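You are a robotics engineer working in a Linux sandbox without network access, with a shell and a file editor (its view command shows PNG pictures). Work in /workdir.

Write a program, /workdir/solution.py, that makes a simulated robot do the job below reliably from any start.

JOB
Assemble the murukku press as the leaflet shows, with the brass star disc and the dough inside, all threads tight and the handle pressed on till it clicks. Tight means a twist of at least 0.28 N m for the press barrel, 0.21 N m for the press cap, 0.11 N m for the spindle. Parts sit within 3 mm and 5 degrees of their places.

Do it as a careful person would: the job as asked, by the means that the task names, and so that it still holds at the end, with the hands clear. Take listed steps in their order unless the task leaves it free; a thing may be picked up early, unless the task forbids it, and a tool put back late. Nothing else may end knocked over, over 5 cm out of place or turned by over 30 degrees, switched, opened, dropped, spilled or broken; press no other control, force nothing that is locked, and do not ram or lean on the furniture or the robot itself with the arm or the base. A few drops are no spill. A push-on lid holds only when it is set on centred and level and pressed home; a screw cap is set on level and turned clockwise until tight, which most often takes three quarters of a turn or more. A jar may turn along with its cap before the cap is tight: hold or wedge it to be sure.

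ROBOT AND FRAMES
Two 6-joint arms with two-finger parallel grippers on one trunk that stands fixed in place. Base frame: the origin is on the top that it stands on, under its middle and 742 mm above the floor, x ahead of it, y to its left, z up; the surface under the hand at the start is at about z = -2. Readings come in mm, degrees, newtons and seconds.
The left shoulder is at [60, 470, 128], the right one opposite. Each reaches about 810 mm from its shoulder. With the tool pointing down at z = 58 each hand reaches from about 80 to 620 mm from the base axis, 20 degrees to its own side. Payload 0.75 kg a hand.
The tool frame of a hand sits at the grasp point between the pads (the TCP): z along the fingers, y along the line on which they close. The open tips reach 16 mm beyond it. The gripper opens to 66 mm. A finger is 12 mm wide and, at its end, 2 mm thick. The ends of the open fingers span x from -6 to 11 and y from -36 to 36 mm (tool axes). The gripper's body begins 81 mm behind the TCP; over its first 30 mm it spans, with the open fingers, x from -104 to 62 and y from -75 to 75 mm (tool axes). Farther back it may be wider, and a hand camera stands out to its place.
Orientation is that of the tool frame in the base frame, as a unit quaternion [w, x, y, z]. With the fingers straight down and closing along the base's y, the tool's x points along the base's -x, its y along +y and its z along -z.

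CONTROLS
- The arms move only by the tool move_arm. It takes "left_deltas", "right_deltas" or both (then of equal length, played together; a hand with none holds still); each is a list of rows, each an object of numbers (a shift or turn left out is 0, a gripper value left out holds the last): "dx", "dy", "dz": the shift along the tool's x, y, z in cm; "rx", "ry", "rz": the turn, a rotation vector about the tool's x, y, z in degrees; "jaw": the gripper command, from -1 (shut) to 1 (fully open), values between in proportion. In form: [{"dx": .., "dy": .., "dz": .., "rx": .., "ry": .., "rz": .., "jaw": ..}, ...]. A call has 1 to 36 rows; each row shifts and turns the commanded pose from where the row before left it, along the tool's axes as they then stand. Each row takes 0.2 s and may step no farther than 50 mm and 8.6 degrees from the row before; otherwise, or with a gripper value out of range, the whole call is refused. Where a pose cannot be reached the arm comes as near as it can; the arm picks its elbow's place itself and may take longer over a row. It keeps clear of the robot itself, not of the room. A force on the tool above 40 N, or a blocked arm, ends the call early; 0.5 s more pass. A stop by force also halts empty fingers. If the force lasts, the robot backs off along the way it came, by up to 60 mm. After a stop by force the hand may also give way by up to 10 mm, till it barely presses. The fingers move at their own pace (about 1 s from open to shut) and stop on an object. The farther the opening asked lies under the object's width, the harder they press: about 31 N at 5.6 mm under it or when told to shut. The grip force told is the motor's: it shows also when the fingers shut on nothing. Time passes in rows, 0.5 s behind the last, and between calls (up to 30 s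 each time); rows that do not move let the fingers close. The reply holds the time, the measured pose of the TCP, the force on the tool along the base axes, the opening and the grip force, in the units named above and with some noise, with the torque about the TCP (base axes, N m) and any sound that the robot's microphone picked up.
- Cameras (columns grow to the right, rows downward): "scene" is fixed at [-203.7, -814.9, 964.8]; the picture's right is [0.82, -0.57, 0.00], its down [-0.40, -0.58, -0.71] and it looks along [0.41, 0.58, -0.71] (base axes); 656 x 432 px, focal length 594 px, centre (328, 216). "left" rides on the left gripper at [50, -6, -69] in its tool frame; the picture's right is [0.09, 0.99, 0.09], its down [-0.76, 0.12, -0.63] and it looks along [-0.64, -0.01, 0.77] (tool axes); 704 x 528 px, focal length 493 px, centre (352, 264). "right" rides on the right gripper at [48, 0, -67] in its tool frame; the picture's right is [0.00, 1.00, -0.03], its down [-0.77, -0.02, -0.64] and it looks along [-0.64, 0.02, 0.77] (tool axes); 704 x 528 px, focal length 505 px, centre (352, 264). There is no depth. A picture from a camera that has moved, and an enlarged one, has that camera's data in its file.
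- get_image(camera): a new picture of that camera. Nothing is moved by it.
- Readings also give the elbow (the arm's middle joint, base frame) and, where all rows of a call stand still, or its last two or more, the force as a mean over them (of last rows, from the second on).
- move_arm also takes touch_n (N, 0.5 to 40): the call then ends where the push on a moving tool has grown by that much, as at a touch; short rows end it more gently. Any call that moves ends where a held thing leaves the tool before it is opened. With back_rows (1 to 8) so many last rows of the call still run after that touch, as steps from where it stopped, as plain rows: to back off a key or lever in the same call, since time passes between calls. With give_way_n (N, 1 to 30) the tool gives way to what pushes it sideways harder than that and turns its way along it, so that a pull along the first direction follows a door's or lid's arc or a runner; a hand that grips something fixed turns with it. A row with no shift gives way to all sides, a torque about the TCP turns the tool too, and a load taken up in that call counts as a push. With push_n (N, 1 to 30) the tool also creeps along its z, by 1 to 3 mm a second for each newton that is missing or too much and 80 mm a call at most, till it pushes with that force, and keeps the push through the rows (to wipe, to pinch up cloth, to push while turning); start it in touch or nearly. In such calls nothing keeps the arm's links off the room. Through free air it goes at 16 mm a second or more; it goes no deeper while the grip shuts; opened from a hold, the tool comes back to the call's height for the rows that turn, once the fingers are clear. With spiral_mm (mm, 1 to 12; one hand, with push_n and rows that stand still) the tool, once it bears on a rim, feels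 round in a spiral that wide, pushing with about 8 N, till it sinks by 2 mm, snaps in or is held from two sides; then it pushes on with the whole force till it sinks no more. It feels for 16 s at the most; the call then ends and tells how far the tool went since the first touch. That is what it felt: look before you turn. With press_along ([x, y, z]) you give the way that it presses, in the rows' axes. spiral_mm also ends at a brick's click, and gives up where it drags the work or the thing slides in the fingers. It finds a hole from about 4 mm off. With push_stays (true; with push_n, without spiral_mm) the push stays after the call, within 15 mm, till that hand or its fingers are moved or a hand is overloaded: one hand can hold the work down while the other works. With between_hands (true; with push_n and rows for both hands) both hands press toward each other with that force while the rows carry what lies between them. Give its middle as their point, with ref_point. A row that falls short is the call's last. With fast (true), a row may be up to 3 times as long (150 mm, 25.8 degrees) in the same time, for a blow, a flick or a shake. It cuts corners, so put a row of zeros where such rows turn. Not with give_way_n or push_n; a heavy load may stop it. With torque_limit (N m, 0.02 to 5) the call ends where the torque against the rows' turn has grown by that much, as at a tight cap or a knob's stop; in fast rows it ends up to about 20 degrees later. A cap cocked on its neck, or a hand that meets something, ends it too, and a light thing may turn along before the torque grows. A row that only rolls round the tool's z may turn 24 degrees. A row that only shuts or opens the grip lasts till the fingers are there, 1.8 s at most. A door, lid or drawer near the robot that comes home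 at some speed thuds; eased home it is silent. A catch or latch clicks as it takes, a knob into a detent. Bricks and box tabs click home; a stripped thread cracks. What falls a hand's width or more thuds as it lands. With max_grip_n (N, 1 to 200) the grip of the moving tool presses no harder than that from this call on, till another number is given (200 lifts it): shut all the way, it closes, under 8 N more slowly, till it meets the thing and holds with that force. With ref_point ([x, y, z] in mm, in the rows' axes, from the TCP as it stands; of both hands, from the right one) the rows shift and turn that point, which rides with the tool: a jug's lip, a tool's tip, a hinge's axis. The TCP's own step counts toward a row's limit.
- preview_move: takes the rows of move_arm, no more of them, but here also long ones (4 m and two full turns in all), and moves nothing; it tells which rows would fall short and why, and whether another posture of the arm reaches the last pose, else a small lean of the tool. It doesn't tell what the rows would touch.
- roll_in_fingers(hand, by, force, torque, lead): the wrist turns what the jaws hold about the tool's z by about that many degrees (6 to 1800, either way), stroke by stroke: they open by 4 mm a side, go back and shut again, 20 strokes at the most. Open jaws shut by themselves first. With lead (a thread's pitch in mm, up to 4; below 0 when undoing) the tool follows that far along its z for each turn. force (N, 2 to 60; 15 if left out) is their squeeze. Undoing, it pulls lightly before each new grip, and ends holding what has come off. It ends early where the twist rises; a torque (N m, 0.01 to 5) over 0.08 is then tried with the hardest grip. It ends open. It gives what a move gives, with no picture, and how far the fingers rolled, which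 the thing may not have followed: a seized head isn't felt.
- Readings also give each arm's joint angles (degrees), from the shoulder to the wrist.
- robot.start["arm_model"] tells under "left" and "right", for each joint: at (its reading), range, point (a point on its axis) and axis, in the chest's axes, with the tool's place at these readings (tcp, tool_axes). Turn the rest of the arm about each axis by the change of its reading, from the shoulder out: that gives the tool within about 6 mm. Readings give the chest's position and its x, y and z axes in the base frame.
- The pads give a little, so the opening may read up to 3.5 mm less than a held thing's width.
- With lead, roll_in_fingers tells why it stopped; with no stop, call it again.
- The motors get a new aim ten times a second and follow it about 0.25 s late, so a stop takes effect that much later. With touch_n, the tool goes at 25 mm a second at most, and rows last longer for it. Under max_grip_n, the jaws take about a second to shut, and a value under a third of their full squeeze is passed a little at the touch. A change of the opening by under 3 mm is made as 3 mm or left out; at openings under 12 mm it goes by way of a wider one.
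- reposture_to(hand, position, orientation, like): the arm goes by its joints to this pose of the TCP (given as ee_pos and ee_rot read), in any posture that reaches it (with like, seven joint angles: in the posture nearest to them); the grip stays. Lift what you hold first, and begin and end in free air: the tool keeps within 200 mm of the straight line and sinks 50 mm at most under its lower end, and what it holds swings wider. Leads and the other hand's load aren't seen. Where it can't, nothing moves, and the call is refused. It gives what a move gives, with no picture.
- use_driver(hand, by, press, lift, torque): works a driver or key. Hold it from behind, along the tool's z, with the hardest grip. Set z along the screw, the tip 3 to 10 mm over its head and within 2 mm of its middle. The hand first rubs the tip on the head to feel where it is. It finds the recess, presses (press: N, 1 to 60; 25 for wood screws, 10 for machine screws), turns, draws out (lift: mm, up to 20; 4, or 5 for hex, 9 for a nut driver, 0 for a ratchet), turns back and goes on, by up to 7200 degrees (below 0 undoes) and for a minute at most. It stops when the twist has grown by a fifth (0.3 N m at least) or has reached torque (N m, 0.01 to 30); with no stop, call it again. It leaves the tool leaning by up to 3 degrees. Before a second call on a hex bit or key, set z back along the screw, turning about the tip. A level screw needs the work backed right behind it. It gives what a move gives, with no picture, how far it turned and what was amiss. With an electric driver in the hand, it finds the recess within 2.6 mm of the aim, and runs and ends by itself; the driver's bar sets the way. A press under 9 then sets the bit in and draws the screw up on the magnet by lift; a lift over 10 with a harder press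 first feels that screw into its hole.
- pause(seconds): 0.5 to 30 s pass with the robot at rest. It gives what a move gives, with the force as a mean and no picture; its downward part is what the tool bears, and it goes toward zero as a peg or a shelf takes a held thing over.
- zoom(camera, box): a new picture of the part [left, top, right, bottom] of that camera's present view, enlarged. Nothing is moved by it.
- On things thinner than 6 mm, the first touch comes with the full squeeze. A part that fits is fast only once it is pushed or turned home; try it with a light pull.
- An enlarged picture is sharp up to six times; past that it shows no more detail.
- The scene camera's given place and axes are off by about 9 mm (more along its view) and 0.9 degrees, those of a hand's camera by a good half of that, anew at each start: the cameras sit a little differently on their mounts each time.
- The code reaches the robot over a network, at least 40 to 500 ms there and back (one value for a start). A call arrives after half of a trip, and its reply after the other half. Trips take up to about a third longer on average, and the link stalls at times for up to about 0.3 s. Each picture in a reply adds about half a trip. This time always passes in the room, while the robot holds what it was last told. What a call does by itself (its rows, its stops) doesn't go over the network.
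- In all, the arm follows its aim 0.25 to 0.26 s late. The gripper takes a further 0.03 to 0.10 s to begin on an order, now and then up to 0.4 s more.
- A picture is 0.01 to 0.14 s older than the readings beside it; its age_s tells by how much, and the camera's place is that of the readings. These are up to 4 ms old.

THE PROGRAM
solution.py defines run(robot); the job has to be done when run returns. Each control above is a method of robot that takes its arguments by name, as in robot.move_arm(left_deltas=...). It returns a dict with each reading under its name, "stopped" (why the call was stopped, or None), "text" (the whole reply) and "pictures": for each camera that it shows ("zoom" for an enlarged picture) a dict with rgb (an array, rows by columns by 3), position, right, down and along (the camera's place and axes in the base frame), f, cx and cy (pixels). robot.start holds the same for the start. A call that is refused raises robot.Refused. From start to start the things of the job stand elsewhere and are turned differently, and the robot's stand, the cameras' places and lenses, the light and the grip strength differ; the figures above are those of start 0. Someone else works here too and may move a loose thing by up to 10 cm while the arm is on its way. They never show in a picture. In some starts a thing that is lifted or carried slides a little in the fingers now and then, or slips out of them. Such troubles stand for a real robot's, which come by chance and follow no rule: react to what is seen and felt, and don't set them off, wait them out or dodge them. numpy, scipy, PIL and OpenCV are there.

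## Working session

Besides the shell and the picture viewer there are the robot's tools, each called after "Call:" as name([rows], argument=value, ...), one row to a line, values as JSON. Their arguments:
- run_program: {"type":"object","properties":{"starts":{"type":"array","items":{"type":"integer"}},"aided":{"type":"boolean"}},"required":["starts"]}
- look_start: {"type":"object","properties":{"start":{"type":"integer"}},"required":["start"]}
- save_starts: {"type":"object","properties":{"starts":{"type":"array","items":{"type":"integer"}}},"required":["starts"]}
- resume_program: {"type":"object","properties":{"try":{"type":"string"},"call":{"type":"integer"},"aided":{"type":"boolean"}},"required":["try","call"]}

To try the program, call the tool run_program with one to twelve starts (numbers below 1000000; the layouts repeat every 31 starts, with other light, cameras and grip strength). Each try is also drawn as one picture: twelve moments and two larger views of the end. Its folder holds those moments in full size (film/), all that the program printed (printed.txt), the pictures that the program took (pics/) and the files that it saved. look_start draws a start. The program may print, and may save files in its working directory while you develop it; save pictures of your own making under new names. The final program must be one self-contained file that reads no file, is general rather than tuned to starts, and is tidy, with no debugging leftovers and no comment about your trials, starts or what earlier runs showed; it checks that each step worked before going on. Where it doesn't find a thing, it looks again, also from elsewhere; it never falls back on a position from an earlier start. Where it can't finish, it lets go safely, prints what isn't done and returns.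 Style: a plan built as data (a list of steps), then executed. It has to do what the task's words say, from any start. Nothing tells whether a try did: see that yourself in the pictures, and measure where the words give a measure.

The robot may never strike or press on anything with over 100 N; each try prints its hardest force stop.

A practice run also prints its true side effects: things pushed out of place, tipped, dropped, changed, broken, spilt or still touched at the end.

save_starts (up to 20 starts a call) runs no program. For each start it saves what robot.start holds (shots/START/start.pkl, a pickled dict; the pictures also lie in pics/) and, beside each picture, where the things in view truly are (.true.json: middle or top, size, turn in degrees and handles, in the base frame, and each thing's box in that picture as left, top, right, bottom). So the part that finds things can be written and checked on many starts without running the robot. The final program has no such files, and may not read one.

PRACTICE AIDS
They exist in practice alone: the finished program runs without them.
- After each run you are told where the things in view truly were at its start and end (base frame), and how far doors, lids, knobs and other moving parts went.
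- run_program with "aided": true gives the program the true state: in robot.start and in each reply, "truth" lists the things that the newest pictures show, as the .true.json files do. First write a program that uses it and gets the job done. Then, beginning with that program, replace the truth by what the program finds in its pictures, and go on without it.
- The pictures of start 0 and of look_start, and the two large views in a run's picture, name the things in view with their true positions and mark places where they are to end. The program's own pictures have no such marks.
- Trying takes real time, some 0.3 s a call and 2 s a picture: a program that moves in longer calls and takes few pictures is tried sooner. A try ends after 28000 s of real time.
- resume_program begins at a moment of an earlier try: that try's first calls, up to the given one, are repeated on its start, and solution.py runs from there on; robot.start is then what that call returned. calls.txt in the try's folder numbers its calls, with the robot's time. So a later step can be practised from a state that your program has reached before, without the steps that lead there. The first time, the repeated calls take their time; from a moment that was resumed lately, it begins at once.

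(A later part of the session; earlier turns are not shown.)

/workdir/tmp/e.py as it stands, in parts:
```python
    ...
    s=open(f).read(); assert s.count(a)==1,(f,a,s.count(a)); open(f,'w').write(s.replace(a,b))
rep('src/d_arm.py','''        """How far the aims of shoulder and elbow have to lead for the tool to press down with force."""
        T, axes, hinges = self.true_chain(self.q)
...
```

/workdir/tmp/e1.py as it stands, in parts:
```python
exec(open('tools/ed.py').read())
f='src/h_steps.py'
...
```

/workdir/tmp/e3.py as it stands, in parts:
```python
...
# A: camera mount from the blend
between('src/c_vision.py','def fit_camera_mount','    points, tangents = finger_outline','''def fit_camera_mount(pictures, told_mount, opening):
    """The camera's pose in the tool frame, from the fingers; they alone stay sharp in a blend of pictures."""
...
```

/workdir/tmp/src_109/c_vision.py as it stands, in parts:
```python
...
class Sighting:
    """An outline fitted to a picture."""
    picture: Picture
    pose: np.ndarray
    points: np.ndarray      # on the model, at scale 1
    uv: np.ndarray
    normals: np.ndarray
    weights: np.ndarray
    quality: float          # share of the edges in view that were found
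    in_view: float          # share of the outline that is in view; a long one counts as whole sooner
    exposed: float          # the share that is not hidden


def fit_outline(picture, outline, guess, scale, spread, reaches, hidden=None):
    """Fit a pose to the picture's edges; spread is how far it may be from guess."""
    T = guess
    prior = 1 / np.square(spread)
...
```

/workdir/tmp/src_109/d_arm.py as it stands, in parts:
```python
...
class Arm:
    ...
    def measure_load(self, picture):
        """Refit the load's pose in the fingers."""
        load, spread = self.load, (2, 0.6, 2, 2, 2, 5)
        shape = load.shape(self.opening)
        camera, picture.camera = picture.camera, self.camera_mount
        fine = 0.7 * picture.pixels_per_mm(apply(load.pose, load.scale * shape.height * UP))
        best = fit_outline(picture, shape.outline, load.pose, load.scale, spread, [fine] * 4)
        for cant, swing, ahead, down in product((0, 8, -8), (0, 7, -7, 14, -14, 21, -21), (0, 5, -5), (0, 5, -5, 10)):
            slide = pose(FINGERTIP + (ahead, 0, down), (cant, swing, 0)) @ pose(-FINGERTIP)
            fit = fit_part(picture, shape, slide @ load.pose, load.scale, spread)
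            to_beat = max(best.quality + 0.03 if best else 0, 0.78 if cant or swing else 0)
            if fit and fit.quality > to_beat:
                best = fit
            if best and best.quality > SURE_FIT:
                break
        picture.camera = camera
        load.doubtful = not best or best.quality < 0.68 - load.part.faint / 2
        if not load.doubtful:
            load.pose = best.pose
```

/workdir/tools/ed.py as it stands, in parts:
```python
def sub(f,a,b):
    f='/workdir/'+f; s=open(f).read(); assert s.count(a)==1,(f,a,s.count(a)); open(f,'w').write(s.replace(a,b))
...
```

```bash
cd /workdir && python - <<'E'
exec(open('tools/ed.py').read())
sub('src/c_vision.py','''    exposed: float          # the share that is not hidden
''','''    exposed: float          # the share that is not hidden

    @property
    def matches(self):
        return self.quality * len(self.points)
''')
sub('src/d_arm.py','''            if fit and fit.quality > to_beat:
''','''            if fit and fit.quality > to_beat and (not best or fit.matches > best.matches):
''')
E
python tools/heldseq.py 4.0 | tail -60; python tools/build.py dev && wc -l solution.py
```

```text
    668 [ 0.8 -0.7 92.4] [-0.3  0.6]   was [ 2.4 -0.5 86.1] [0.5 0.6] 0.0s
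073_start128
    686 [ 0.5  0.  91.7] [0. 0.] DOUBT  was [-62.8   2.6 -23.6] [49.5 -1.6] 3.4s
    704 [ 0.5  0.  91.7] [0. 0.] DOUBT  was [61.  -0.  63.3] [-44.3  -0.1] 3.2s
    721 [ 0.5  0.1 92.7] [0.4 0. ]   was [ 0.5  0.2 92.8] [ 0.3 -0.2] 0.0s
    723 [ 0.5  0.  92.6] [0.4 0.1]   was [ 0.5  0.1 92.8] [ 0.3 -0.1] 0.0s
    727 [ 0.6 -0.1 92.6] [0.4 0.2]   was [ 0.6 -0.1 92.6] [ 0.3 -0. ] 0.0s
    730 [ 2.6  1.1 92.1] [-1.1 -0.7]   was [ 2.7  1.  91.9] [-1.1 -0.5] 0.0s
062_start87
    428 [ 0.6 -0.6 84.5] [0.3 0.5]   was [ 0.8 -0.5 84. ] [0.4 0.2] 0.0s
    430 [ 0.5 -0.6 84.6] [0.3 0.5]   was [ 0.6 -0.6 84.4] [0.3 0.3] 0.0s
    433 [ 0.5 -0.6 84.7] [0.2 0.5]   was [ 0.6 -0.6 84.6] [0.1 0.4] 0.0s
    438 [ 0.5 -0.6 84.7] [0.2 0.4]   was [ 3.5 -0.5 84.7] [-2.   0.6] 0.0s
    449 [ 0.5 -0.5 84.7] [0.2 0.4]   was [-1.1 -0.6 84.5] [1.4 0.4] 0.0s
    452 [ 3.4  1.9 84. ] [-1.5 -1.4]   was [ 3.5  1.8 79.7] [-0.2 -1.1] 3.3s
    463 [ 4.8  0.1 83.2] [-3. -0.]   was [ 5.   0.2 82.1] [-2.7 -0.3] 0.0s
    472 [ 4.8 -0.1 83.2] [-3.   0.1]   was [ 5.   0.  82.7] [-3. -0.] 0.0s
    475 [ 3.   2.1 84.9] [-1.5 -1.6]   was [ 3.2  2.  84.5] [-1.5 -1.3] 3.5s
062_start84
    411 [-0.3 -0.  92.5] [ 0.6 -0.1]   was [-0.2 -0.1 92.3] [ 0.6 -0. ] 0.0s
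    413 [-0.3 -0.  92.6] [ 0.7 -0.1]   was [-0.3 -0.  92.6] [ 0.6 -0.1] 0.0s
    417 [-0.3 -0.  92.6] [ 0.7 -0. ]   was [ 2.  -0.2 92.3] [-0.9 -0.2] 0.0s
    425 [-0.3 -0.  92.6] [ 0.7 -0. ]   was [ 4.4 -0.4 92.5] [-2.6 -0. ] 0.0s
    428 [-0.4 -0.  92.6] [ 0.7 -0.1]   was [-0.4 -0.  93.1] [ 0.5 -0. ] 0.0s
    431 [ 5.   2.6 89.7] [-3.5 -2. ]   was [-0.4 -0.  93.1] [ 0.5 -0. ] 3.5s
061_start83
    607 [ 0.5  0.  92.3] [0. 0.] DOUBT  was [60.8  0.1 62.6] [-43.7  -0.2] 3.3s
    625 [ 0.8  0.  93.6] [0.4 0.1]   was [ 0.9 -0.1 93.5] [0.3 0.3] 0.0s
    627 [ 0.8  0.1 93.6] [0.3 0.1]   was [ 0.9  0.  93.5] [0.2 0.2] 0.0s
    634 [ 0.8  0.1 93.6] [0.3 0.1]   was [ 4.7  0.2 93.1] [-2.   0.3] 0.0s
    640 [ 0.7  0.  93.6] [0.3 0.1]   was [ 1.8  0.2 88.2] [1.3 0.2] 0.0s
    643 [ 0.8  0.1 93.6] [0.3 0.1]   was [ 3.7  0.4 93.2] [-1.5 -0.1] 0.0s
    646 [ 0.9 -0.1 93. ] [0.5 0.2]   was [ 0.7  0.  93.3] [0.5 0.1] 3.2s
061_start82
    469 [ 0.5  0.  92.3] [0. 0.] DOUBT  was [62.2 -0.9 60.6] [-45.2   0.5] 3.1s
    489 [ 0.5  0.  92.3] [0. 0.] DOUBT  was [-68.6  -1.3  47. ] [50.9  0.9] 3.0s
    508 [-0.3 -0.7 92.3] [0.7 0.4]   was [-0.3 -0.5 92. ] [0.7 0.2] 0.0s
    510 [-0.4 -0.7 92.5] [0.7 0.5]   was [-0.3 -0.6 92.3] [0.6 0.3] 0.0s
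    514 [-0.4 -0.7 92.6] [0.6 0.5]   was [-0.3 -0.6 92.3] [0.5 0.3] 0.0s
    517 [ 1.7  0.4 92.6] [-0.7 -0.3]   was [ 1.6  0.4 92.9] [-0.8 -0.2] 0.0s
061_start79
    485 [ 0.5  0.  90.3] [0. 0.] DOUBT  was [-67.8  -0.6  44.1] [52.   0.4] 3.7s
    504 [-1.2 -1.3 89.3] [0.3 0.9]   was [-1.1 -1.2 89.3] [0.2 0.8] 0.0s
    506 [-1.2 -1.2 89. ] [0.5 0.9]   was [-1.2 -1.3 89.1] [0.3 0.9] 0.0s
    516 [-1.2 -1.2 89. ] [0.4 0.8]   was [-1.1 -1.2 89. ] [0.3 0.9] 0.0s
    519 [ 1.3 -0.1 88.7] [-1.6 -0. ]   was [ 2.8  0.1 88.2] [-2.4 -0. ] 0.0s
061_start75
    533 [ 0.5  0.  86.5] [0. 0.] DOUBT  was [55.8  0.6 59.6] [-44.1  -0.4] 4.1s
    550 [ 0.1  0.3 86.8] [ 0.3 -0.2]   was [ 0.2  0.2 86.8] [0.3 0. ] 0.0s
    552 [ 0.1  0.2 86.8] [ 0.3 -0.2]   was [ 0.1  0.2 86.9] [ 0.2 -0.1] 0.0s
    557 [ 0.2  0.2 86.7] [ 0.3 -0.2]   was [ 0.2  0.2 86.9] [ 0.2 -0.1] 0.0s
    560 [ 1.5  0.4 86.2] [-0.8 -0.4]   was [ 1.6  0.4 86.1] [-0.9 -0.2] 0.0s
061_start74
    481 [ 0.5  0.  92.2] [0. 0.] DOUBT  was [62.   0.1 60.7] [-44.4  -0.3] 3.9s
    498 [ 1.  -0.3 92.6] [0.2 0.2]   was [ 1.1 -0.3 92.4] [0.2 0.2] 0.0s
    500 [ 1.  -0.4 92.6] [0.2 0.3]   was [ 1.1 -0.4 92.5] [0.1 0.3] 0.0s
    508 [ 1.  -0.4 92.6] [0.3 0.3]   was [ 1.1 -0.4 92.5] [0.1 0.3] 0.0s
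    513 [ 1.  -0.4 92.6] [0.2 0.3]   was [ 1.1 -0.4 92.5] [0.2 0.3] 0.0s
    516 [ 1.2  0.7 92.3] [ 0.1 -0.6]   was [ 1.3  0.7 92.3] [ 0.1 -0.3] 0.0s
dev [1.6 2.  2.8 5.9] time 0.324734302338012
{}
2428 solution.py
```

Call:
run_program(starts=[1013,1043,1023,1066,1076,1103,1059,1027,1078,1041,1004,1031], aided=true)

```text
start 1013: the program ran to its end; ended at 1376 s after 728 calls; force stops 0; side effects: none; picture: runs/110_start1013/film.png
truly, at the start (base frame, mm): press tripod middle [193.0, -42.0, 33.0], turned -177.0 degrees; star disc middle [139.0, 171.0, 5.0], turned 108.0 degrees; dough roll middle [265.0, 300.0, 26.0], turned -147.0 degrees; piston middle [220.0, -190.0, 8.0], turned -148.0 degrees; press barrel middle [286.0, 201.0, 41.0], turned -132.0 degrees; press cap middle [364.0, -174.0, 10.0], turned -73.0 degrees; spindle middle [375.0, -285.0, 48.0], turned 98.0 degrees; wooden handle middle [251.0, -320.0, 5.0], turned 167.0 degrees; murukku press leaflet middle [516.0, 30.0, 124.0], turned -80.0 degrees; spindle tray middle [285.0, -242.0, 9.0], turned -79.0 degrees; disc tray middle [201.0, 236.0, -3.0], turned -81.0 degrees; noodle disc middle [120.0, 275.0, 5.0], turned -81.0 degrees
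truly, at the end (base frame, mm): press tripod middle [161.0, -92.0, 33.0], turned -124.0 degrees; dough roll middle [145.0, -81.0, 96.0], turned -128.0 degrees; piston middle [145.0, -80.0, 140.0], turned -108.0 degrees; press barrel middle [145.0, -81.0, 111.0], turned -32.0 degrees; press cap middle [145.0, -81.0, 164.0], turned 136.0 degrees; spindle middle [145.0, -81.0, 206.0], turned 21.0 degrees; wooden handle middle [145.0, -81.0, 256.0], turned -108.0 degrees; spindle tray middle [285.0, -243.0, 9.0], turned -79.0 degrees; disc tray middle [201.0, 236.0, -3.0], turned -81.0 degrees; noodle disc middle [120.0, 275.0, 5.0], turned -81.0 degrees; napkin middle [319.0, -528.0, 14.0], its own corners [[317.0, -509.0, -8.0], [326.0, -628.0, -1.0], [364.0, -637.0, -8.0], [374.0, -400.0, -8.0]], 30% lying open; murukku press leaflet middle [516.0, 30.0, 124.0], turned -80.0 degrees
stand the tripod within reach: stopped in row 5 (right hand): the held thing left the tool; the commanded pose is now the measured
set the barrel into the ring: the barrel sits askew in the fingers
set the handle on the spindle: stopped in row 5 (right hand): the held thing left the tool; the commanded pose is now the measured
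ok 728 calls; real 2119 s

start 1043: the program ran to its end; ended at 938 s after 558 calls; force stops 0; side effects: none; picture: runs/110_start1043/film.png
truly, at the start (base frame, mm): press tripod middle [369.0, -39.0, 40.0], turned -173.0 degrees; star disc middle [200.0, 182.0, 12.0], turned 109.0 degrees; dough roll middle [347.0, 267.0, 33.0], turned 6.0 degrees; piston middle [210.0, -281.0, 15.0], turned -173.0 degrees; press barrel middle [345.0, 200.0, 48.0], turned -9.0 degrees; press cap middle [371.0, -246.0, 17.0], turned -65.0 degrees; spindle middle [389.0, -354.0, 55.0], turned 156.0 degrees; wooden handle middle [253.0, -386.0, 12.0], turned 179.0 degrees; disc tray middle [268.0, 235.0, 4.0], turned -84.0 degrees; noodle disc middle [189.0, 274.0, 12.0], turned -84.0 degrees; murukku press leaflet middle [560.0, -99.0, 131.0], turned -87.0 degrees; spindle tray middle [300.0, -309.0, 16.0], turned -81.0 degrees
truly, at the end (base frame, mm): press tripod middle [162.0, -106.0, 40.0], turned -130.0 degrees; dough roll middle [147.0, -95.0, 103.0], turned -37.0 degrees; press barrel middle [147.0, -93.0, 118.0], turned 18.0 degrees; press cap middle [147.0, -93.0, 171.0], turned 29.0 degrees; spindle middle [147.0, -93.0, 212.0], turned -49.0 degrees; wooden handle middle [147.0, -93.0, 262.0], turned -101.0 degrees; spindle tray middle [300.0, -309.0, 16.0], turned -81.0 degrees; noodle disc middle [189.0, 274.0, 12.0], turned -84.0 degrees; disc tray middle [268.0, 235.0, 4.0], turned -84.0 degrees; napkin middle [279.0, -629.0, 21.0], its own corners [[280.0, -610.0, -1.0], [269.0, -729.0, 6.0], [306.0, -744.0, -1.0], [355.0, -512.0, -1.0]], 30% lying open; murukku press leaflet middle [560.0, -99.0, 131.0], turned -87.0 degrees
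ok 558 calls; real 1505 s

start 1023: the program ran to its end; ended at 1001 s after 591 calls; force stops 0; side effects: none; picture: runs/110_start1023/film.png
truly, at the start (base frame, mm): press tripod middle [327.0, -34.0, 33.0], turned -82.0 degrees; star disc middle [309.0, 179.0, 12.0], turned -117.0 degrees; dough roll middle [423.0, 260.0, 29.0], turned 95.0 degrees; piston middle [220.0, -301.0, 13.0], turned 76.0 degrees; press barrel middle [435.0, 182.0, 41.0], turned 63.0 degrees; press cap middle [393.0, -322.0, 14.0], turned 6.0 degrees; spindle middle [354.0, -408.0, 47.0], turned 29.0 degrees; wooden handle middle [257.0, -385.0, 10.0], turned 164.0 degrees; disc tray middle [380.0, 222.0, 4.0], turned -97.0 degrees; noodle disc middle [316.0, 280.0, 12.0], turned -97.0 degrees; spindle tray middle [303.0, -367.0, 13.0], turned -97.0 degrees; murukku press leaflet middle [626.0, -109.0, 130.0], turned -94.0 degrees
truly, at the end (base frame, mm): press tripod middle [150.0, -84.0, 33.0], turned 118.0 degrees; dough roll middle [164.0, -75.0, 88.0], turned -59.0 degrees; press barrel middle [165.0, -77.0, 101.0], turned 71.0 degrees; press cap middle [165.0, -77.0, 146.0], turned 178.0 degrees; spindle middle [165.0, -77.0, 182.0], turned -14.0 degrees; wooden handle middle [165.0, -77.0, 224.0], turned -105.0 degrees; noodle disc middle [317.0, 281.0, 12.0], turned -97.0 degrees; spindle tray middle [303.0, -367.0, 13.0], turned -97.0 degrees; disc tray middle [381.0, 222.0, 4.0], turned -97.0 degrees; napkin middle [293.0, -615.0, 21.0], its own corners [[296.0, -596.0, -2.0], [274.0, -713.0, 6.0], [309.0, -733.0, -2.0], [380.0, -505.0, -2.0]], 30% lying open; murukku press leaflet middle [626.0, -109.0, 130.0], turned -94.0 degrees
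ok 591 calls; real 1526 s

start 1066: the program ran to its end; ended at 1229 s after 593 calls; force stops 0; side effects: none; picture: runs/110_start1066/film.png
truly, at the start (base frame, mm): press tripod middle [406.0, 44.0, 36.0], turned -127.0 degrees; star disc middle [313.0, 280.0, 9.0], turned 77.0 degrees; dough roll middle [421.0, 394.0, 30.0], turned 55.0 degrees; piston middle [232.0, -154.0, 12.0], turned -141.0 degrees; press barrel middle [451.0, 279.0, 45.0], turned -77.0 degrees; press cap middle [389.0, -188.0, 14.0], turned 20.0 degrees; spindle middle [317.0, -328.0, 52.0], turned 53.0 degrees; wooden handle middle [225.0, -264.0, 9.0], turned 170.0 degrees; spindle tray middle [284.0, -228.0, 13.0], turned -114.0 degrees; noodle disc middle [305.0, 376.0, 9.0], turned -87.0 degrees; disc tray middle [376.0, 329.0, 1.0], turned -87.0 degrees; murukku press leaflet middle [618.0, 8.0, 128.0], turned -96.0 degrees
truly, at the end (base frame, mm): press tripod middle [133.0, -95.0, 36.0], turned 177.0 degrees; dough roll middle [134.0, -76.0, 100.0], turned -7.0 degrees; press barrel middle [134.0, -76.0, 115.0], turned -36.0 degrees; press cap middle [134.0, -76.0, 168.0], turned 151.0 degrees; spindle middle [134.0, -76.0, 210.0], turned -64.0 degrees; wooden handle middle [134.0, -76.0, 259.0], turned -101.0 degrees; noodle disc middle [305.0, 376.0, 9.0], turned -87.0 degrees; spindle tray middle [284.0, -228.0, 13.0], turned -114.0 degrees; disc tray middle [376.0, 329.0, 1.0], turned -87.0 degrees; napkin middle [256.0, -523.0, 18.0], its own corners [[260.0, -505.0, -5.0], [233.0, -621.0, 3.0], [268.0, -642.0, -5.0], [347.0, -417.0, -5.0]], 30% lying open
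ok 593 calls; real 1782 s

start 1076: the program ran to its end; ended at 1048 s after 637 calls; force stops 1, the hardest at 40 N; side effects: none; picture: runs/110_start1076/film.png
truly, at the start (base frame, mm): press tripod middle [382.0, -92.0, 40.0], turned -153.0 degrees; star disc middle [186.0, 140.0, 12.0], turned 111.0 degrees; dough roll middle [278.0, 287.0, 34.0], turned -40.0 degrees; piston middle [291.0, -304.0, 16.0], turned -90.0 degrees; press barrel middle [309.0, 194.0, 48.0], turned 116.0 degrees; press cap middle [454.0, -249.0, 18.0], turned -21.0 degrees; spindle middle [471.0, -390.0, 56.0], turned 17.0 degrees; wooden handle middle [339.0, -394.0, 13.0], turned -161.0 degrees; disc tray middle [242.0, 215.0, 5.0], turned -74.0 degrees; noodle disc middle [157.0, 245.0, 12.0], turned -74.0 degrees; spindle tray middle [381.0, -330.0, 17.0], turned -75.0 degrees; murukku press leaflet middle [566.0, 29.0, 132.0], turned -77.0 degrees
truly, at the end (base frame, mm): press tripod middle [159.0, -103.0, 40.0], turned -128.0 degrees; dough roll middle [143.0, -91.0, 103.0], turned -26.0 degrees; piston middle [143.0, -92.0, 146.0], turned -56.0 degrees; press barrel middle [144.0, -91.0, 118.0], turned 10.0 degrees; press cap middle [144.0, -91.0, 170.0], turned 3.0 degrees; spindle middle [144.0, -91.0, 211.0], turned -37.0 degrees; wooden handle middle [144.0, -91.0, 260.0], turned -102.0 degrees; spindle tray middle [381.0, -330.0, 17.0], turned -75.0 degrees; disc tray middle [242.0, 215.0, 5.0], turned -74.0 degrees; napkin middle [429.0, -626.0, 22.0], its own corners [[425.0, -608.0, 0.0], [442.0, -726.0, 8.0], [482.0, -732.0, 0.0], [475.0, -495.0, 0.0]], 30% lying open; murukku press leaflet middle [566.0, 29.0, 132.0], turned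 -77.0 degrees
ok 637 calls; real 1674 s

start 1103: the program ran to its end; ended at 1167 s after 596 calls; force stops 0; side effects: none; picture: runs/110_start1103/film.png
truly, at the start (base frame, mm): press tripod middle [286.0, -121.0, 32.0], turned -176.0 degrees; star disc middle [116.0, 183.0, 8.0], turned 91.0 degrees; dough roll middle [204.0, 312.0, 27.0], turned 168.0 degrees; piston middle [239.0, -333.0, 11.0], turned -60.0 degrees; press barrel middle [260.0, 198.0, 40.0], turned 86.0 degrees; press cap middle [398.0, -322.0, 12.0], turned 176.0 degrees; spindle middle [383.0, -409.0, 46.0], turned -87.0 degrees; wooden handle middle [278.0, -422.0, 8.0], turned 126.0 degrees; murukku press leaflet middle [532.0, -44.0, 128.0], turned -81.0 degrees; disc tray middle [170.0, 247.0, 1.0], turned -77.0 degrees; spindle tray middle [326.0, -375.0, 12.0], turned -84.0 degrees; noodle disc middle [96.0, 280.0, 8.0], turned -77.0 degrees
truly, at the end (base frame, mm): press tripod middle [175.0, -96.0, 32.0], turned -128.0 degrees; star disc middle [161.0, -86.0, 60.0], turned 76.0 degrees; dough roll middle [161.0, -87.0, 89.0], turned -143.0 degrees; press barrel middle [161.0, -85.0, 102.0], turned -53.0 degrees; press cap middle [161.0, -85.0, 149.0], turned 123.0 degrees; spindle middle [161.0, -85.0, 187.0], turned -79.0 degrees; wooden handle middle [161.0, -85.0, 231.0], turned -104.0 degrees; spindle tray middle [326.0, -375.0, 12.0], turned -84.0 degrees; disc tray middle [170.0, 247.0, 1.0], turned -77.0 degrees; noodle disc middle [96.0, 280.0, 8.0], turned -77.0 degrees; napkin middle [340.0, -632.0, 18.0], its own corners [[338.0, -613.0, -4.0], [347.0, -732.0, 4.0], [386.0, -742.0, -4.0], [395.0, -504.0, -4.0]], 30% lying open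; murukku press leaflet middle [532.0, -44.0, 128.0], turned -81.0 degrees
set the barrel into the ring: the barrel does not sit right
ok 596 calls; real 1781 s

start 1059: the program ran to its end; ended at 970 s after 578 calls; force stops 0; side effects: none; picture: runs/110_start1059/film.png
truly, at the start (base frame, mm): press tripod middle [287.0, -35.0, 35.0], turned 105.0 degrees; star disc middle [210.0, 192.0, 9.0], turned 79.0 degrees; dough roll middle [310.0, 312.0, 29.0], turned -138.0 degrees; piston middle [228.0, -250.0, 11.0], turned -80.0 degrees; press barrel middle [341.0, 196.0, 43.0], turned -174.0 degrees; press cap middle [379.0, -209.0, 13.0], turned -63.0 degrees; spindle middle [386.0, -292.0, 50.0], turned 133.0 degrees; wooden handle middle [263.0, -344.0, 8.0], turned -149.0 degrees; disc tray middle [275.0, 244.0, 1.0], turned -88.0 degrees; murukku press leaflet middle [552.0, 43.0, 127.0], turned -89.0 degrees; spindle tray middle [309.0, -276.0, 12.0], turned -76.0 degrees; noodle disc middle [205.0, 296.0, 9.0], turned -88.0 degrees
truly, at the end (base frame, mm): press tripod middle [136.0, -98.0, 35.0], turned 129.0 degrees; dough roll middle [151.0, -87.0, 97.0], turned 179.0 degrees; piston middle [150.0, -85.0, 139.0], turned -47.0 degrees; press barrel middle [151.0, -86.0, 111.0], turned -93.0 degrees; press cap middle [151.0, -86.0, 162.0], turned -15.0 degrees; spindle middle [151.0, -86.0, 203.0], turned 30.0 degrees; wooden handle middle [151.0, -86.0, 251.0], turned -100.0 degrees; noodle disc middle [205.0, 296.0, 9.0], turned -88.0 degrees; spindle tray middle [309.0, -276.0, 12.0], turned -76.0 degrees; disc tray middle [275.0, 244.0, 1.0], turned -88.0 degrees; napkin middle [304.0, -591.0, 18.0], its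 own corners [[304.0, -573.0, -5.0], [298.0, -692.0, 3.0], [335.0, -706.0, -5.0], [375.0, -472.0, -5.0]], 30% lying open; murukku press leaflet middle [552.0, 43.0, 127.0], turned -89.0 degrees
set the spindle into the cap: stopped in row 5 (right hand): the held thing left the tool; the commanded pose is now the measured 
set the handle on the spindle: stopped in row 9 (right hand): the held thing left the tool; the commanded pose is now the measured
ok 578 calls; real 1574 s

start 1027: the program ran to its end; ended at 1027 s after 626 calls; force stops 0; side effects: none; picture: runs/110_start1027/film.png
truly, at the start (base frame, mm): press tripod middle [414.0, 16.0, 39.0], turned 159.0 degrees; star disc middle [295.0, 317.0, 10.0], turned -117.0 degrees; dough roll middle [438.0, 355.0, 32.0], turned -128.0 degrees; piston middle [220.0, -182.0, 15.0], turned -51.0 degrees; press barrel middle [425.0, 256.0, 47.0], turned -96.0 degrees; press cap middle [406.0, -185.0, 16.0], turned -42.0 degrees; spindle middle [368.0, -309.0, 54.0], turned -69.0 degrees; wooden handle middle [255.0, -295.0, 11.0], turned 153.0 degrees; disc tray middle [379.0, 348.0, 3.0], turned -107.0 degrees; spindle tray middle [321.0, -241.0, 16.0], turned -96.0 degrees; noodle disc middle [328.0, 418.0, 10.0], turned -107.0 degrees; murukku press leaflet middle [633.0, 139.0, 130.0], turned -94.0 degrees
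truly, at the end (base frame, mm): press tripod middle [136.0, -95.0, 39.0], turned 149.0 degrees; dough roll middle [147.0, -79.0, 102.0], turned 170.0 degrees; piston middle [147.0, -78.0, 145.0], turned -18.0 degrees; press barrel middle [146.0, -78.0, 117.0], turned -176.0 degrees; press cap middle [146.0, -78.0, 169.0], turned -20.0 degrees; spindle middle [146.0, -78.0, 210.0], turned -113.0 degrees; wooden handle middle [146.0, -78.0, 260.0], turned -102.0 degrees; spindle tray middle [321.0, -241.0, 16.0], turned -96.0 degrees; noodle disc middle [328.0, 418.0, 10.0], turned -107.0 degrees; disc tray middle [379.0, 348.0, 3.0], turned -107.0 degrees; napkin middle [294.0, -513.0, 20.0], its own corners [[296.0, -494.0, -2.0], [276.0, -612.0, 6.0], [311.0, -630.0, -2.0], [378.0, -402.0, -2.0]], 30% lying open; murukku press leaflet middle [633.0, 139.0, 130.0], turned -94.0 degrees
ok 626 calls; real 1650 s

start 1078: the program ran to its end; ended at 966 s after 596 calls; force stops 0; side effects: none; picture: runs/110_start1078/film.png
truly, at the start (base frame, mm): press tripod middle [361.0, -44.0, 29.0], turned -178.0 degrees; star disc middle [317.0, 146.0, 4.0], turned -94.0 degrees; dough roll middle [440.0, 276.0, 24.0], turned -44.0 degrees; piston middle [251.0, -286.0, 7.0], turned 31.0 degrees; press barrel middle [444.0, 189.0, 38.0], turned 0.0 degrees; press cap middle [416.0, -289.0, 8.0], turned 27.0 degrees; spindle middle [391.0, -403.0, 44.0], turned 27.0 degrees; wooden handle middle [276.0, -365.0, 4.0], turned 165.0 degrees; noodle disc middle [294.0, 243.0, 4.0], turned -77.0 degrees; disc tray middle [373.0, 213.0, -3.0], turned -77.0 degrees; spindle tray middle [333.0, -321.0, 8.0], turned -95.0 degrees; murukku press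 leaflet middle [626.0, -70.0, 123.0], turned -96.0 degrees
truly, at the end (base frame, mm): press tripod middle [176.0, -83.0, 29.0], turned -111.0 degrees; dough roll middle [158.0, -76.0, 89.0], turned -92.0 degrees; piston middle [159.0, -76.0, 130.0], turned 62.0 degrees; press barrel middle [159.0, -76.0, 103.0], turned -148.0 degrees; press cap middle [159.0, -76.0, 153.0], turned 5.0 degrees; spindle middle [159.0, -76.0, 192.0], turned -59.0 degrees; wooden handle middle [159.0, -76.0, 238.0], turned -105.0 degrees; spindle tray middle [333.0, -321.0, 8.0], turned -95.0 degrees; noodle disc middle [294.0, 243.0, 4.0], turned -77.0 degrees; disc tray middle [373.0, 213.0, -3.0], turned -77.0 degrees; napkin middle [267.0, -620.0, 13.0], its own corners [[270.0, -602.0, -9.0], [244.0, -718.0, -1.0], [279.0, -739.0, -9.0], [356.0, -514.0, -9.0]], 30% lying open; murukku press leaflet middle [626.0, -70.0, 123.0], turned -96.0 degrees
ok 596 calls; real 1516 s

start 1041: the program ran to its end; ended at 1167 s after 607 calls; force stops 0; side effects: none; picture: runs/110_start1041/film.png
truly, at the start (base frame, mm): press tripod middle [286.0, -121.0, 32.0], turned -176.0 degrees; star disc middle [116.0, 183.0, 8.0], turned 91.0 degrees; dough roll middle [204.0, 312.0, 27.0], turned 168.0 degrees; piston middle [239.0, -333.0, 11.0], turned -60.0 degrees; press barrel middle [260.0, 198.0, 40.0], turned 86.0 degrees; press cap middle [398.0, -322.0, 12.0], turned 176.0 degrees; spindle middle [383.0, -409.0, 46.0], turned -87.0 degrees; wooden handle middle [278.0, -422.0, 8.0], turned 126.0 degrees; murukku press leaflet middle [532.0, -44.0, 128.0], turned -81.0 degrees; disc tray middle [170.0, 247.0, 1.0], turned -77.0 degrees; spindle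 tray middle [326.0, -375.0, 12.0], turned -84.0 degrees; noodle disc middle [96.0, 280.0, 8.0], turned -77.0 degrees
truly, at the end (base frame, mm): press tripod middle [171.0, -97.0, 32.0], turned -131.0 degrees; dough roll middle [158.0, -85.0, 89.0], turned 31.0 degrees; press barrel middle [158.0, -86.0, 102.0], turned -60.0 degrees; press cap middle [158.0, -86.0, 150.0], turned 127.0 degrees; spindle middle [158.0, -86.0, 187.0], turned -89.0 degrees; wooden handle middle [158.0, -86.0, 231.0], turned -104.0 degrees; spindle tray middle [326.0, -375.0, 12.0], turned -84.0 degrees; disc tray middle [170.0, 247.0, 1.0], turned -77.0 degrees; noodle disc middle [96.0, 280.0, 8.0], turned -77.0 degrees; napkin middle [340.0, -632.0, 18.0], its own corners [[338.0, -613.0, -4.0], [347.0, -732.0, 4.0], [386.0, -742.0, -4.0], [395.0, -504.0, -4.0]], 30% lying open; murukku press leaflet middle [532.0, -44.0, 128.0], turned -81.0 degrees
ok 607 calls; real 1801 s

start 1004: the program ran to its end; ended at 499 s after 216 calls; force stops 0; side effects: none; picture: runs/110_start1004/film.png
truly, at the start (base frame, mm): press tripod middle [406.0, 44.0, 36.0], turned -127.0 degrees; star disc middle [313.0, 280.0, 9.0], turned 77.0 degrees; dough roll middle [421.0, 394.0, 30.0], turned 55.0 degrees; piston middle [232.0, -154.0, 12.0], turned -141.0 degrees; press barrel middle [451.0, 279.0, 45.0], turned -77.0 degrees; press cap middle [389.0, -187.0, 14.0], turned 20.0 degrees; spindle middle [317.0, -328.0, 52.0], turned 53.0 degrees; wooden handle middle [225.0, -264.0, 9.0], turned 170.0 degrees; disc tray middle [376.0, 329.0, 1.0], turned -87.0 degrees; noodle disc middle [305.0, 376.0, 9.0], turned -87.0 degrees; spindle tray middle [284.0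, -228.0, 13.0], turned -114.0 degrees; murukku press leaflet middle [618.0, 8.0, 128.0], turned -96.0 degrees
truly, at the end (base frame, mm): press tripod middle [123.0, -68.0, 41.0], turned 51.0 degrees; star disc middle [313.0, 280.0, 9.0], turned 77.0 degrees; dough roll middle [421.0, 394.0, 30.0], turned 55.0 degrees; piston middle [236.0, -147.0, 12.0], turned -143.0 degrees; press barrel middle [451.0, 279.0, 45.0], turned -77.0 degrees; press cap middle [391.0, -185.0, 14.0], turned 18.0 degrees; spindle middle [314.0, -323.0, 52.0], turned 51.0 degrees; wooden handle middle [225.0, -257.0, 9.0], turned 168.0 degrees; noodle disc middle [305.0, 376.0, 9.0], turned -87.0 degrees; disc tray middle [376.0, 329.0, 1.0], turned -87.0 degrees; spindle tray middle [285.0, -222.0, 13.0], turned -116.0 degrees; napkin middle [256.0, -523.0, 18.0], its own corners [[260.0, -505.0, -5.0], [233.0, -621.0, 3.0], [268.0, -642.0, -5.0], [347.0, -417.0, -5.0]], 30% lying open
stand the tripod within reach: the tripod does not stand where it should
stand the tripod within reach: the tripod does not stand where it should
stand the tripod within reach: the tripod does not stand where it should
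stand the tripod within reach: the tripod does not stand where it should
stand the tripod within reach: the tripod does not stand where it should
stand the tripod within reach: the tripod does not stand where it should
stand the tripod within reach: the tripod does not stand where it should
stand the tripod within reach: the tripod does not stand where it should
Not done: stand the tripod within reach

start 1031: the program ran to its end; ended at 977 s after 581 calls; force stops 0; side effects: none; picture: runs/110_start1031/film.png
truly, at the start (base frame, mm): press tripod middle [334.0, 96.0, 30.0], turned 104.0 degrees; star disc middle [353.0, 327.0, 5.0], turned 85.0 degrees; dough roll middle [471.0, 410.0, 24.0], turned -126.0 degrees; piston middle [213.0, -194.0, 8.0], turned -56.0 degrees; press barrel middle [471.0, 342.0, 37.0], turned 137.0 degrees; press cap middle [374.0, -242.0, 9.0], turned 13.0 degrees; spindle middle [350.0, -328.0, 44.0], turned -20.0 degrees; wooden handle middle [233.0, -275.0, 5.0], turned -166.0 degrees; spindle tray middle [292.0, -259.0, 9.0], turned -104.0 degrees; murukku press leaflet middle [615.0, 18.0, 125.0], turned -97.0 degrees; noodle disc middle [351.0, 418.0, 5.0], turned -89.0 degrees; disc tray middle [418.0, 372.0, -2.0], turned -89.0 degrees
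truly, at the end (base frame, mm): press tripod middle [157.0, -88.0, 30.0], turned 128.0 degrees; dough roll middle [170.0, -79.0, 87.0], turned 162.0 degrees; press barrel middle [171.0, -78.0, 100.0], turned -178.0 degrees; press cap middle [171.0, -78.0, 148.0], turned 178.0 degrees; spindle middle [171.0, -78.0, 186.0], turned 45.0 degrees; wooden handle middle [171.0, -78.0, 230.0], turned -106.0 degrees; spindle tray middle [291.0, -260.0, 9.0], turned -104.0 degrees; noodle disc middle [351.0, 418.0, 5.0], turned -89.0 degrees; disc tray middle [418.0, 372.0, -2.0], turned -89.0 degrees; napkin middle [250.0, -511.0, 15.0], its own corners [[253.0, -492.0, -7.0], [226.0, -608.0, 1.0], [260.0, -629.0, -7.0], [341.0, -405.0, -7.0]], 30% lying open
ok 581 calls; real 1582 s
```

View /workdir/runs/110_start1004/film.png

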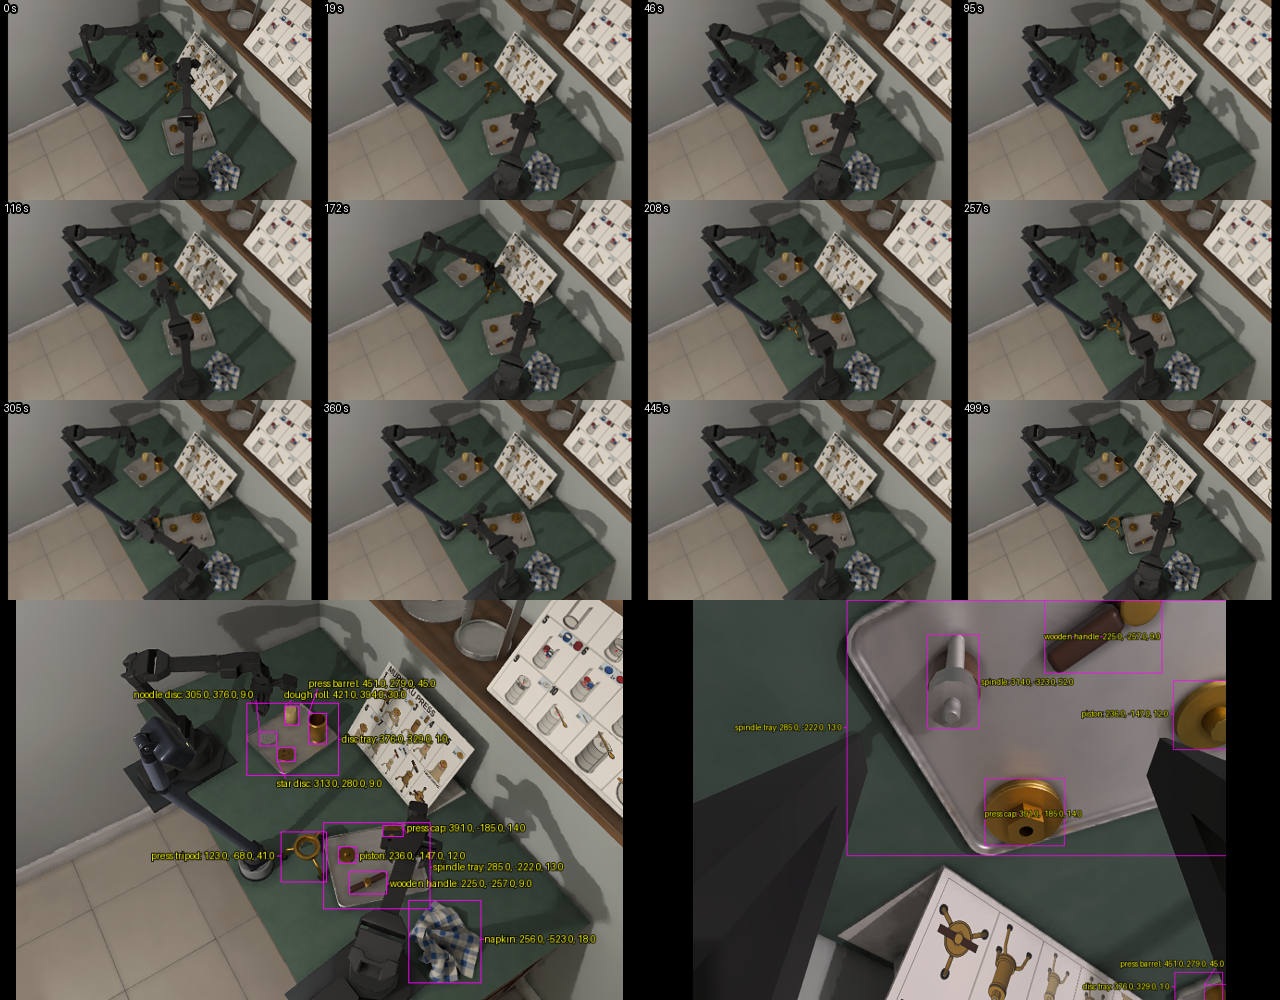

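```bash
cd /workdir && cat src/f_site.py && ls runs/110_start1004 && W=150 TO=60 tools/show.sh 110_start1004 1 | head -90
```

```text
# --------------------------------------------------------- room on the table

GROUND = np.stack(np.meshgrid(np.arange(40, 400, CELL), np.arange(-220, 200, CELL), indexing="ij"), -1)
MAST_BERTH = 155.0      # from the robot's middle to the axis of a turning hand


def mast_gap(points):
    """How far some points stay from the robot's mast, which leans back."""
    x, y, z = points.T
    return np.hypot(x + np.maximum(0, z - 40) / 3, y).min() - 50


def feet_of(world):
    return np.array([apply(world.current[TRIPOD].pose, world.scale * FOOT_CIRCLE * toward(leg)) for leg in LEGS])


def room_at(room, points):
    return sample(room, (points[..., :2] - GROUND[0, 0])[..., ::-1] / CELL)


def table_room(world, pictures):
    """For each cell of GROUND, how far the bare table extends round it."""
    points = np.dstack([GROUND, np.full(GROUND.shape[:2], world.table)])
    views, votes = np.zeros((2, *GROUND.shape[:2]))
    for arm in {picture.arm for picture in pictures}:
        own = [(picture, picture.project(points)) for picture in pictures if picture.arm is arm]
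        colours = np.log([sample(cv2.blur(picture.rgb.astype(np.float32), (5, 5)), uv) + 1 for picture, uv in own])
        seen = np.array([picture.shows(uv) for picture, uv in own])
        tints = np.diff(colours, axis=-1)
        bare = np.linalg.norm(tints - np.median(tints[seen], axis=0), axis=-1) < 0.12
        views += seen.sum(0)
        votes += (seen & bare).sum(0)
    bare = votes > 0.3 * views
    for foot in feet_of(world):
        bare |= np.linalg.norm(points - foot, axis=-1) < 2 * FOOT_RADIUS
    return CELL * cv2.distanceTransform(cv2.medianBlur(bare.astype(np.uint8), 5), cv2.DIST_L2, 5)


def best_site(world, room, reaches):
    """The tripod's pose with most room for its feet, its hands and the arms' reaches."""
    sites = GROUND[::2, ::2]

    def distance(point):
        return np.linalg.norm(sites - point[:2], axis=-1)

    margins = [reach - distance(arm.shoulder) for arm, reach in reaches]
    margins += [distance(other.at) - world.scale * (other.part.radius + FOOT_CIRCLE + FOOT_RADIUS)
                for other in world.current.values() if other.part is not TRIPOD]
    margins.append(distance(np.zeros(2)) - MAST_BERTH)
    options = []
    for yaw in range(0, 120, 10):
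        feet = [sites + world.scale * FOOT_CIRCLE * toward(yaw + leg)[:2] for leg in LEGS]
        spare = [room_at(room, foot) - world.scale * FOOT_RADIUS for foot in feet]
        cramp = np.exp(-np.array(margins + spare) / 10).sum(0)
        options.append((cramp.min(), pose((*sites.reshape(-1, 2)[cramp.argmin()], world.table), (0, 0, yaw))))
    return min(options, key=lambda option: option[0])[1]


def refuge(world, room, part):
    """Where the press can slide over bare table to get away from a part that has fallen beside it."""
    at = world.current[part].at
    if not world.mounted or flat_distance(stand := world.current[TRIPOD].at, at) > 150:
        raise Failure(f"there is no room for the hand round the {part.name}")

    def merit(place):
        tracks = np.linspace(feet_of(world), feet_of(world) + place - stand, 8)[2:]
        past_part = np.linalg.norm((tracks - at)[..., :2], axis=-1) - part.radius
        spare = np.minimum(room_at(room, tracks), past_part).min() - 2 * FOOT_RADIUS
        return flat_distance(place, at) + 3 * min(0, spare, flat_distance(place, (0, 0)) - MAST_BERTH)

    return max((stand + 70 * toward(a) for a in range(0, 360, 10)), key=merit)


def spare_place(world, room, site, arm):
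    """A bare place on the table, clear of the robot, the site and all parts, that the arm reaches with ease."""
    def distance(point):
        return np.linalg.norm(GROUND - point[:2], axis=-1)

    taken = [site] + [other.at for other in world.current.values()]
    margins = [distance(point) - FOOT_CIRCLE - FOOT_RADIUS for point in taken]
    inside = np.minimum(GROUND - GROUND[0, 0], GROUND[-1, -1] - GROUND).min(-1)
    margin = np.min(margins + [room, inside, GROUND[..., 0] + 60 - MAST_BERTH], axis=0)
    merit = margin.clip(None, 60) - abs(distance(arm.shoulder) - 0.7 * SPAN) / 10
    return np.r_[GROUND.reshape(-1, 2)[merit.argmax()], world.table]
calls.txt
ck_0058_s0.pkl
film
film.png
im_0.png
im_1.png
im_10.png
im_11.png
im_12.png
im_13.png
im_14.png
im_15.png
im_16.png
im_17.png
im_18.png
im_19.png
im_2.png
im_20.png
im_21.png
im_22.png
im_23.png
im_24.png
im_25.png
im_26.png
im_27.png
im_28.png
im_29.png
im_3.png
im_30.png
im_31.png
im_32.png
im_33.png
im_34.png
im_35.png
im_36.png
im_37.png
im_38.png
im_39.png
im_4.png
im_40.png
im_41.png
im_42.png
im_43.png
im_44.png
im_45.png
im_46.png
im_47.png
im_48.png
im_49.png
im_5.png
im_50.png
im_51.png
im_52.png
im_53.png
im_54.png
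im_55.png
im_56.png
im_57.png
im_6.png
im_7.png
im_8.png
im_9.png
log.txt
ov_0062_obs.jpg
ov_0085_obs.jpg
ov_0089_obs.jpg
ov_0103_obs.jpg
ov_0107_obs.jpg
ov_0121_obs.jpg
ov_0125_obs.jpg
ov_0138_obs.jpg
ov_0142_obs.jpg
ov_0156_obs.jpg
ov_0160_obs.jpg
ov_0174_obs.jpg
ov_0178_obs.jpg
ov_0195_obs.jpg
ov_0199_obs.jpg
ov_0213_obs.jpg
pics
printed.txt
solution.py
===== 1 stand the tripod within reach
 seen tripod:0.95/1.0 | cost 196.3 s 1.074 table -2.8 new [] .7s
 settled 1 calls, miss [-.37 -.08 1.5 .34 .21 .13]
 settled 9 calls, miss [-.35 -.15 -.23 -.41 -.17 -.23]
 DIP 9.3 [-.74 -2.69 -.86]
 seen tripod:0.97/1.0 | cost 201.0 s 1.074 table -2.7 new [] .9s
 INSPECT tripod proud 3.89 tilt 6.3 [140.36 -74.29 1.15] moved [4.36 1.71] vs truth (([2.59, 3.46, 12.92]), 6) tripod yaw 166.0
!! stand the tripod within reach: the tripod does not stand where it should
 seen tripod:0.82/1.0 | cost 199.3 s 1.074 table -2.7 new [] 6.9s
 settled 1 calls, miss [-.49 1.14 .04 -.12 -.07 .16]
 settled 1 calls, miss [0.33 .3 .86 .02 -.01 .28]
 DIP 8.5 [-.12 -1.45 -.67]
 seen tripod:0.85/1.0 | cost 203.3 s 1.074 table -2.7 new [] 1.4s
 INSPECT tripod proud 3.84 tilt 6.4 [141.4 -76.71 1.14] moved [5.4 -.71] vs truth (([2.73, 3.88, 12.9 ]), 6) tripod yaw 54.0
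!! stand the tripod within reach: the tripod does not stand where it should
 seen tripod:0.93/1.0 | cost 202.2 s 1.074 table -2.6 new [] .8s
 settled 0 calls, miss [-.02 -.63 .01 .01 -.11 -.2 ]
 settled 2 calls, miss [0.2 -.11 -.19 -.05 .22 -.61]
 DIP 6.0 [-.09 -.37 -1.56]
 seen tripod:0.87/1.0 | cost 204.8 s 1.074 table -2.5 new [] 1.4s
 INSPECT tripod proud 4.22 tilt 6.5 [143.72 -75.3 1.69] moved [7.72 .7 ] vs truth (([2.52, 4.23, 13.44]), 6) tripod yaw 51.0
!! stand the tripod within reach: the tripod does not stand where it should
 seen tripod:0.96/1.0 | cost 203.0 s 1.074 table -2.6 new [] .7s
 settled 0 calls, miss [0.3 .52 .02 -.07 -.38 -.26]
 settled 1 calls, miss [0.3 .22 .44 -.1 .01 -.45]
 DIP 6.6 [0.79 -.76 -2.14]
 seen tripod:0.87/1.0 | cost 207.4 s 1.074 table -2.6 new [] .8s
 INSPECT tripod proud 4.31 tilt 6.5 [144.36 -75.28 1.74] moved [8.36 .72] vs truth (([2.2 , 4.18, 13.49]), 6) tripod yaw 51.0
!! stand the tripod within reach: the tripod does not stand where it should
 seen tripod:0.94/1.0 | cost 205.2 s 1.074 table -2.6 new [] .8s
 settled 0 calls, miss [0.26 -.88 -.02 -.48 .04 -. ]
 settled 2 calls, miss [-.26 -. -.01 -.09 -. -.88]
 DIP 4.8 [0.18 .03 -.08]
 seen tripod:0.87/1.0 | cost 209.0 s 1.074 table -2.6 new [] .8s
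 INSPECT tripod proud 4.29 tilt 6.5 [142.44 -74.62 1.72] moved [6.44 1.38] vs truth (([2.11, 3.56, 13.48]), 6) tripod yaw 52.0
!! stand the tripod within reach: the tripod does not stand where it should
 seen tripod:0.95/1.0 | cost 206.9 s 1.074 table -2.6 new [] .8s
 settled 0 calls, miss [0.6 .37 .01 -.35 -.24 -.38]
 settled 2 calls, miss [-.15 -.28 -.62 -.42 -.06 -.61]
 DIP 5.6 [0.06 -.53 -.63]
 seen tripod:0.86/1.0 | cost 209.9 s 1.074 table -2.6 new [] .8s
 INSPECT tripod proud 4.32 tilt 6.5 [141.88 -74.11 1.75] moved [5.88 1.89] vs truth (([2.56, 4.05, 13.51]), 6) tripod yaw 52.0
!! stand the tripod within reach: the tripod does not stand where it should
 seen tripod:0.97/1.0 | cost 208.1 s 1.074 table -2.6 new [] .8s
 settled 2 calls, miss [-.54 1.38 .61 .03 -.05 .02]
 settled 3 calls, miss [0.41 .15 -.64 -.1 -.12 -.37]
 DIP 5.9 [0.31 .16 -.65]
 seen tripod:0.85/1.0 | cost 212.8 s 1.074 table -2.6 new [] .8s
 INSPECT tripod proud 4.29 tilt 6.4 [141.13 -75.74 1.73] moved [5.13 .26] vs truth (([1.61, 3.24, 13.49]), 6) tripod yaw 53.0
!! stand the tripod within reach: the tripod does not stand where it should
 seen tripod:0.95/1.0 | cost 210.8 s 1.074 table -2.6 new [] .9s
 settled 1 calls, miss [0.61 -.13 -.28 -.23 .07 -.13]
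 settled 1 calls, miss [0.34 -.04 .05 .01 .08 -.26]
 DIP 6.1 [0.35 -1.07 -2.15]
 seen tripod:0.86/1.0 | cost 213.4 s 1.074 table -2.6 new [] .9s
 INSPECT tripod proud 4.08 tilt 6.6 [144.56 -74.54 1.5 ] moved [8.56 1.46] vs truth (([2.38, 3.89, 13.25]), 6) tripod yaw 51.0
!! stand the tripod within reach: the tripod does not stand where it should
!! Not done: stand the tripod within reach
GIVE UP
```

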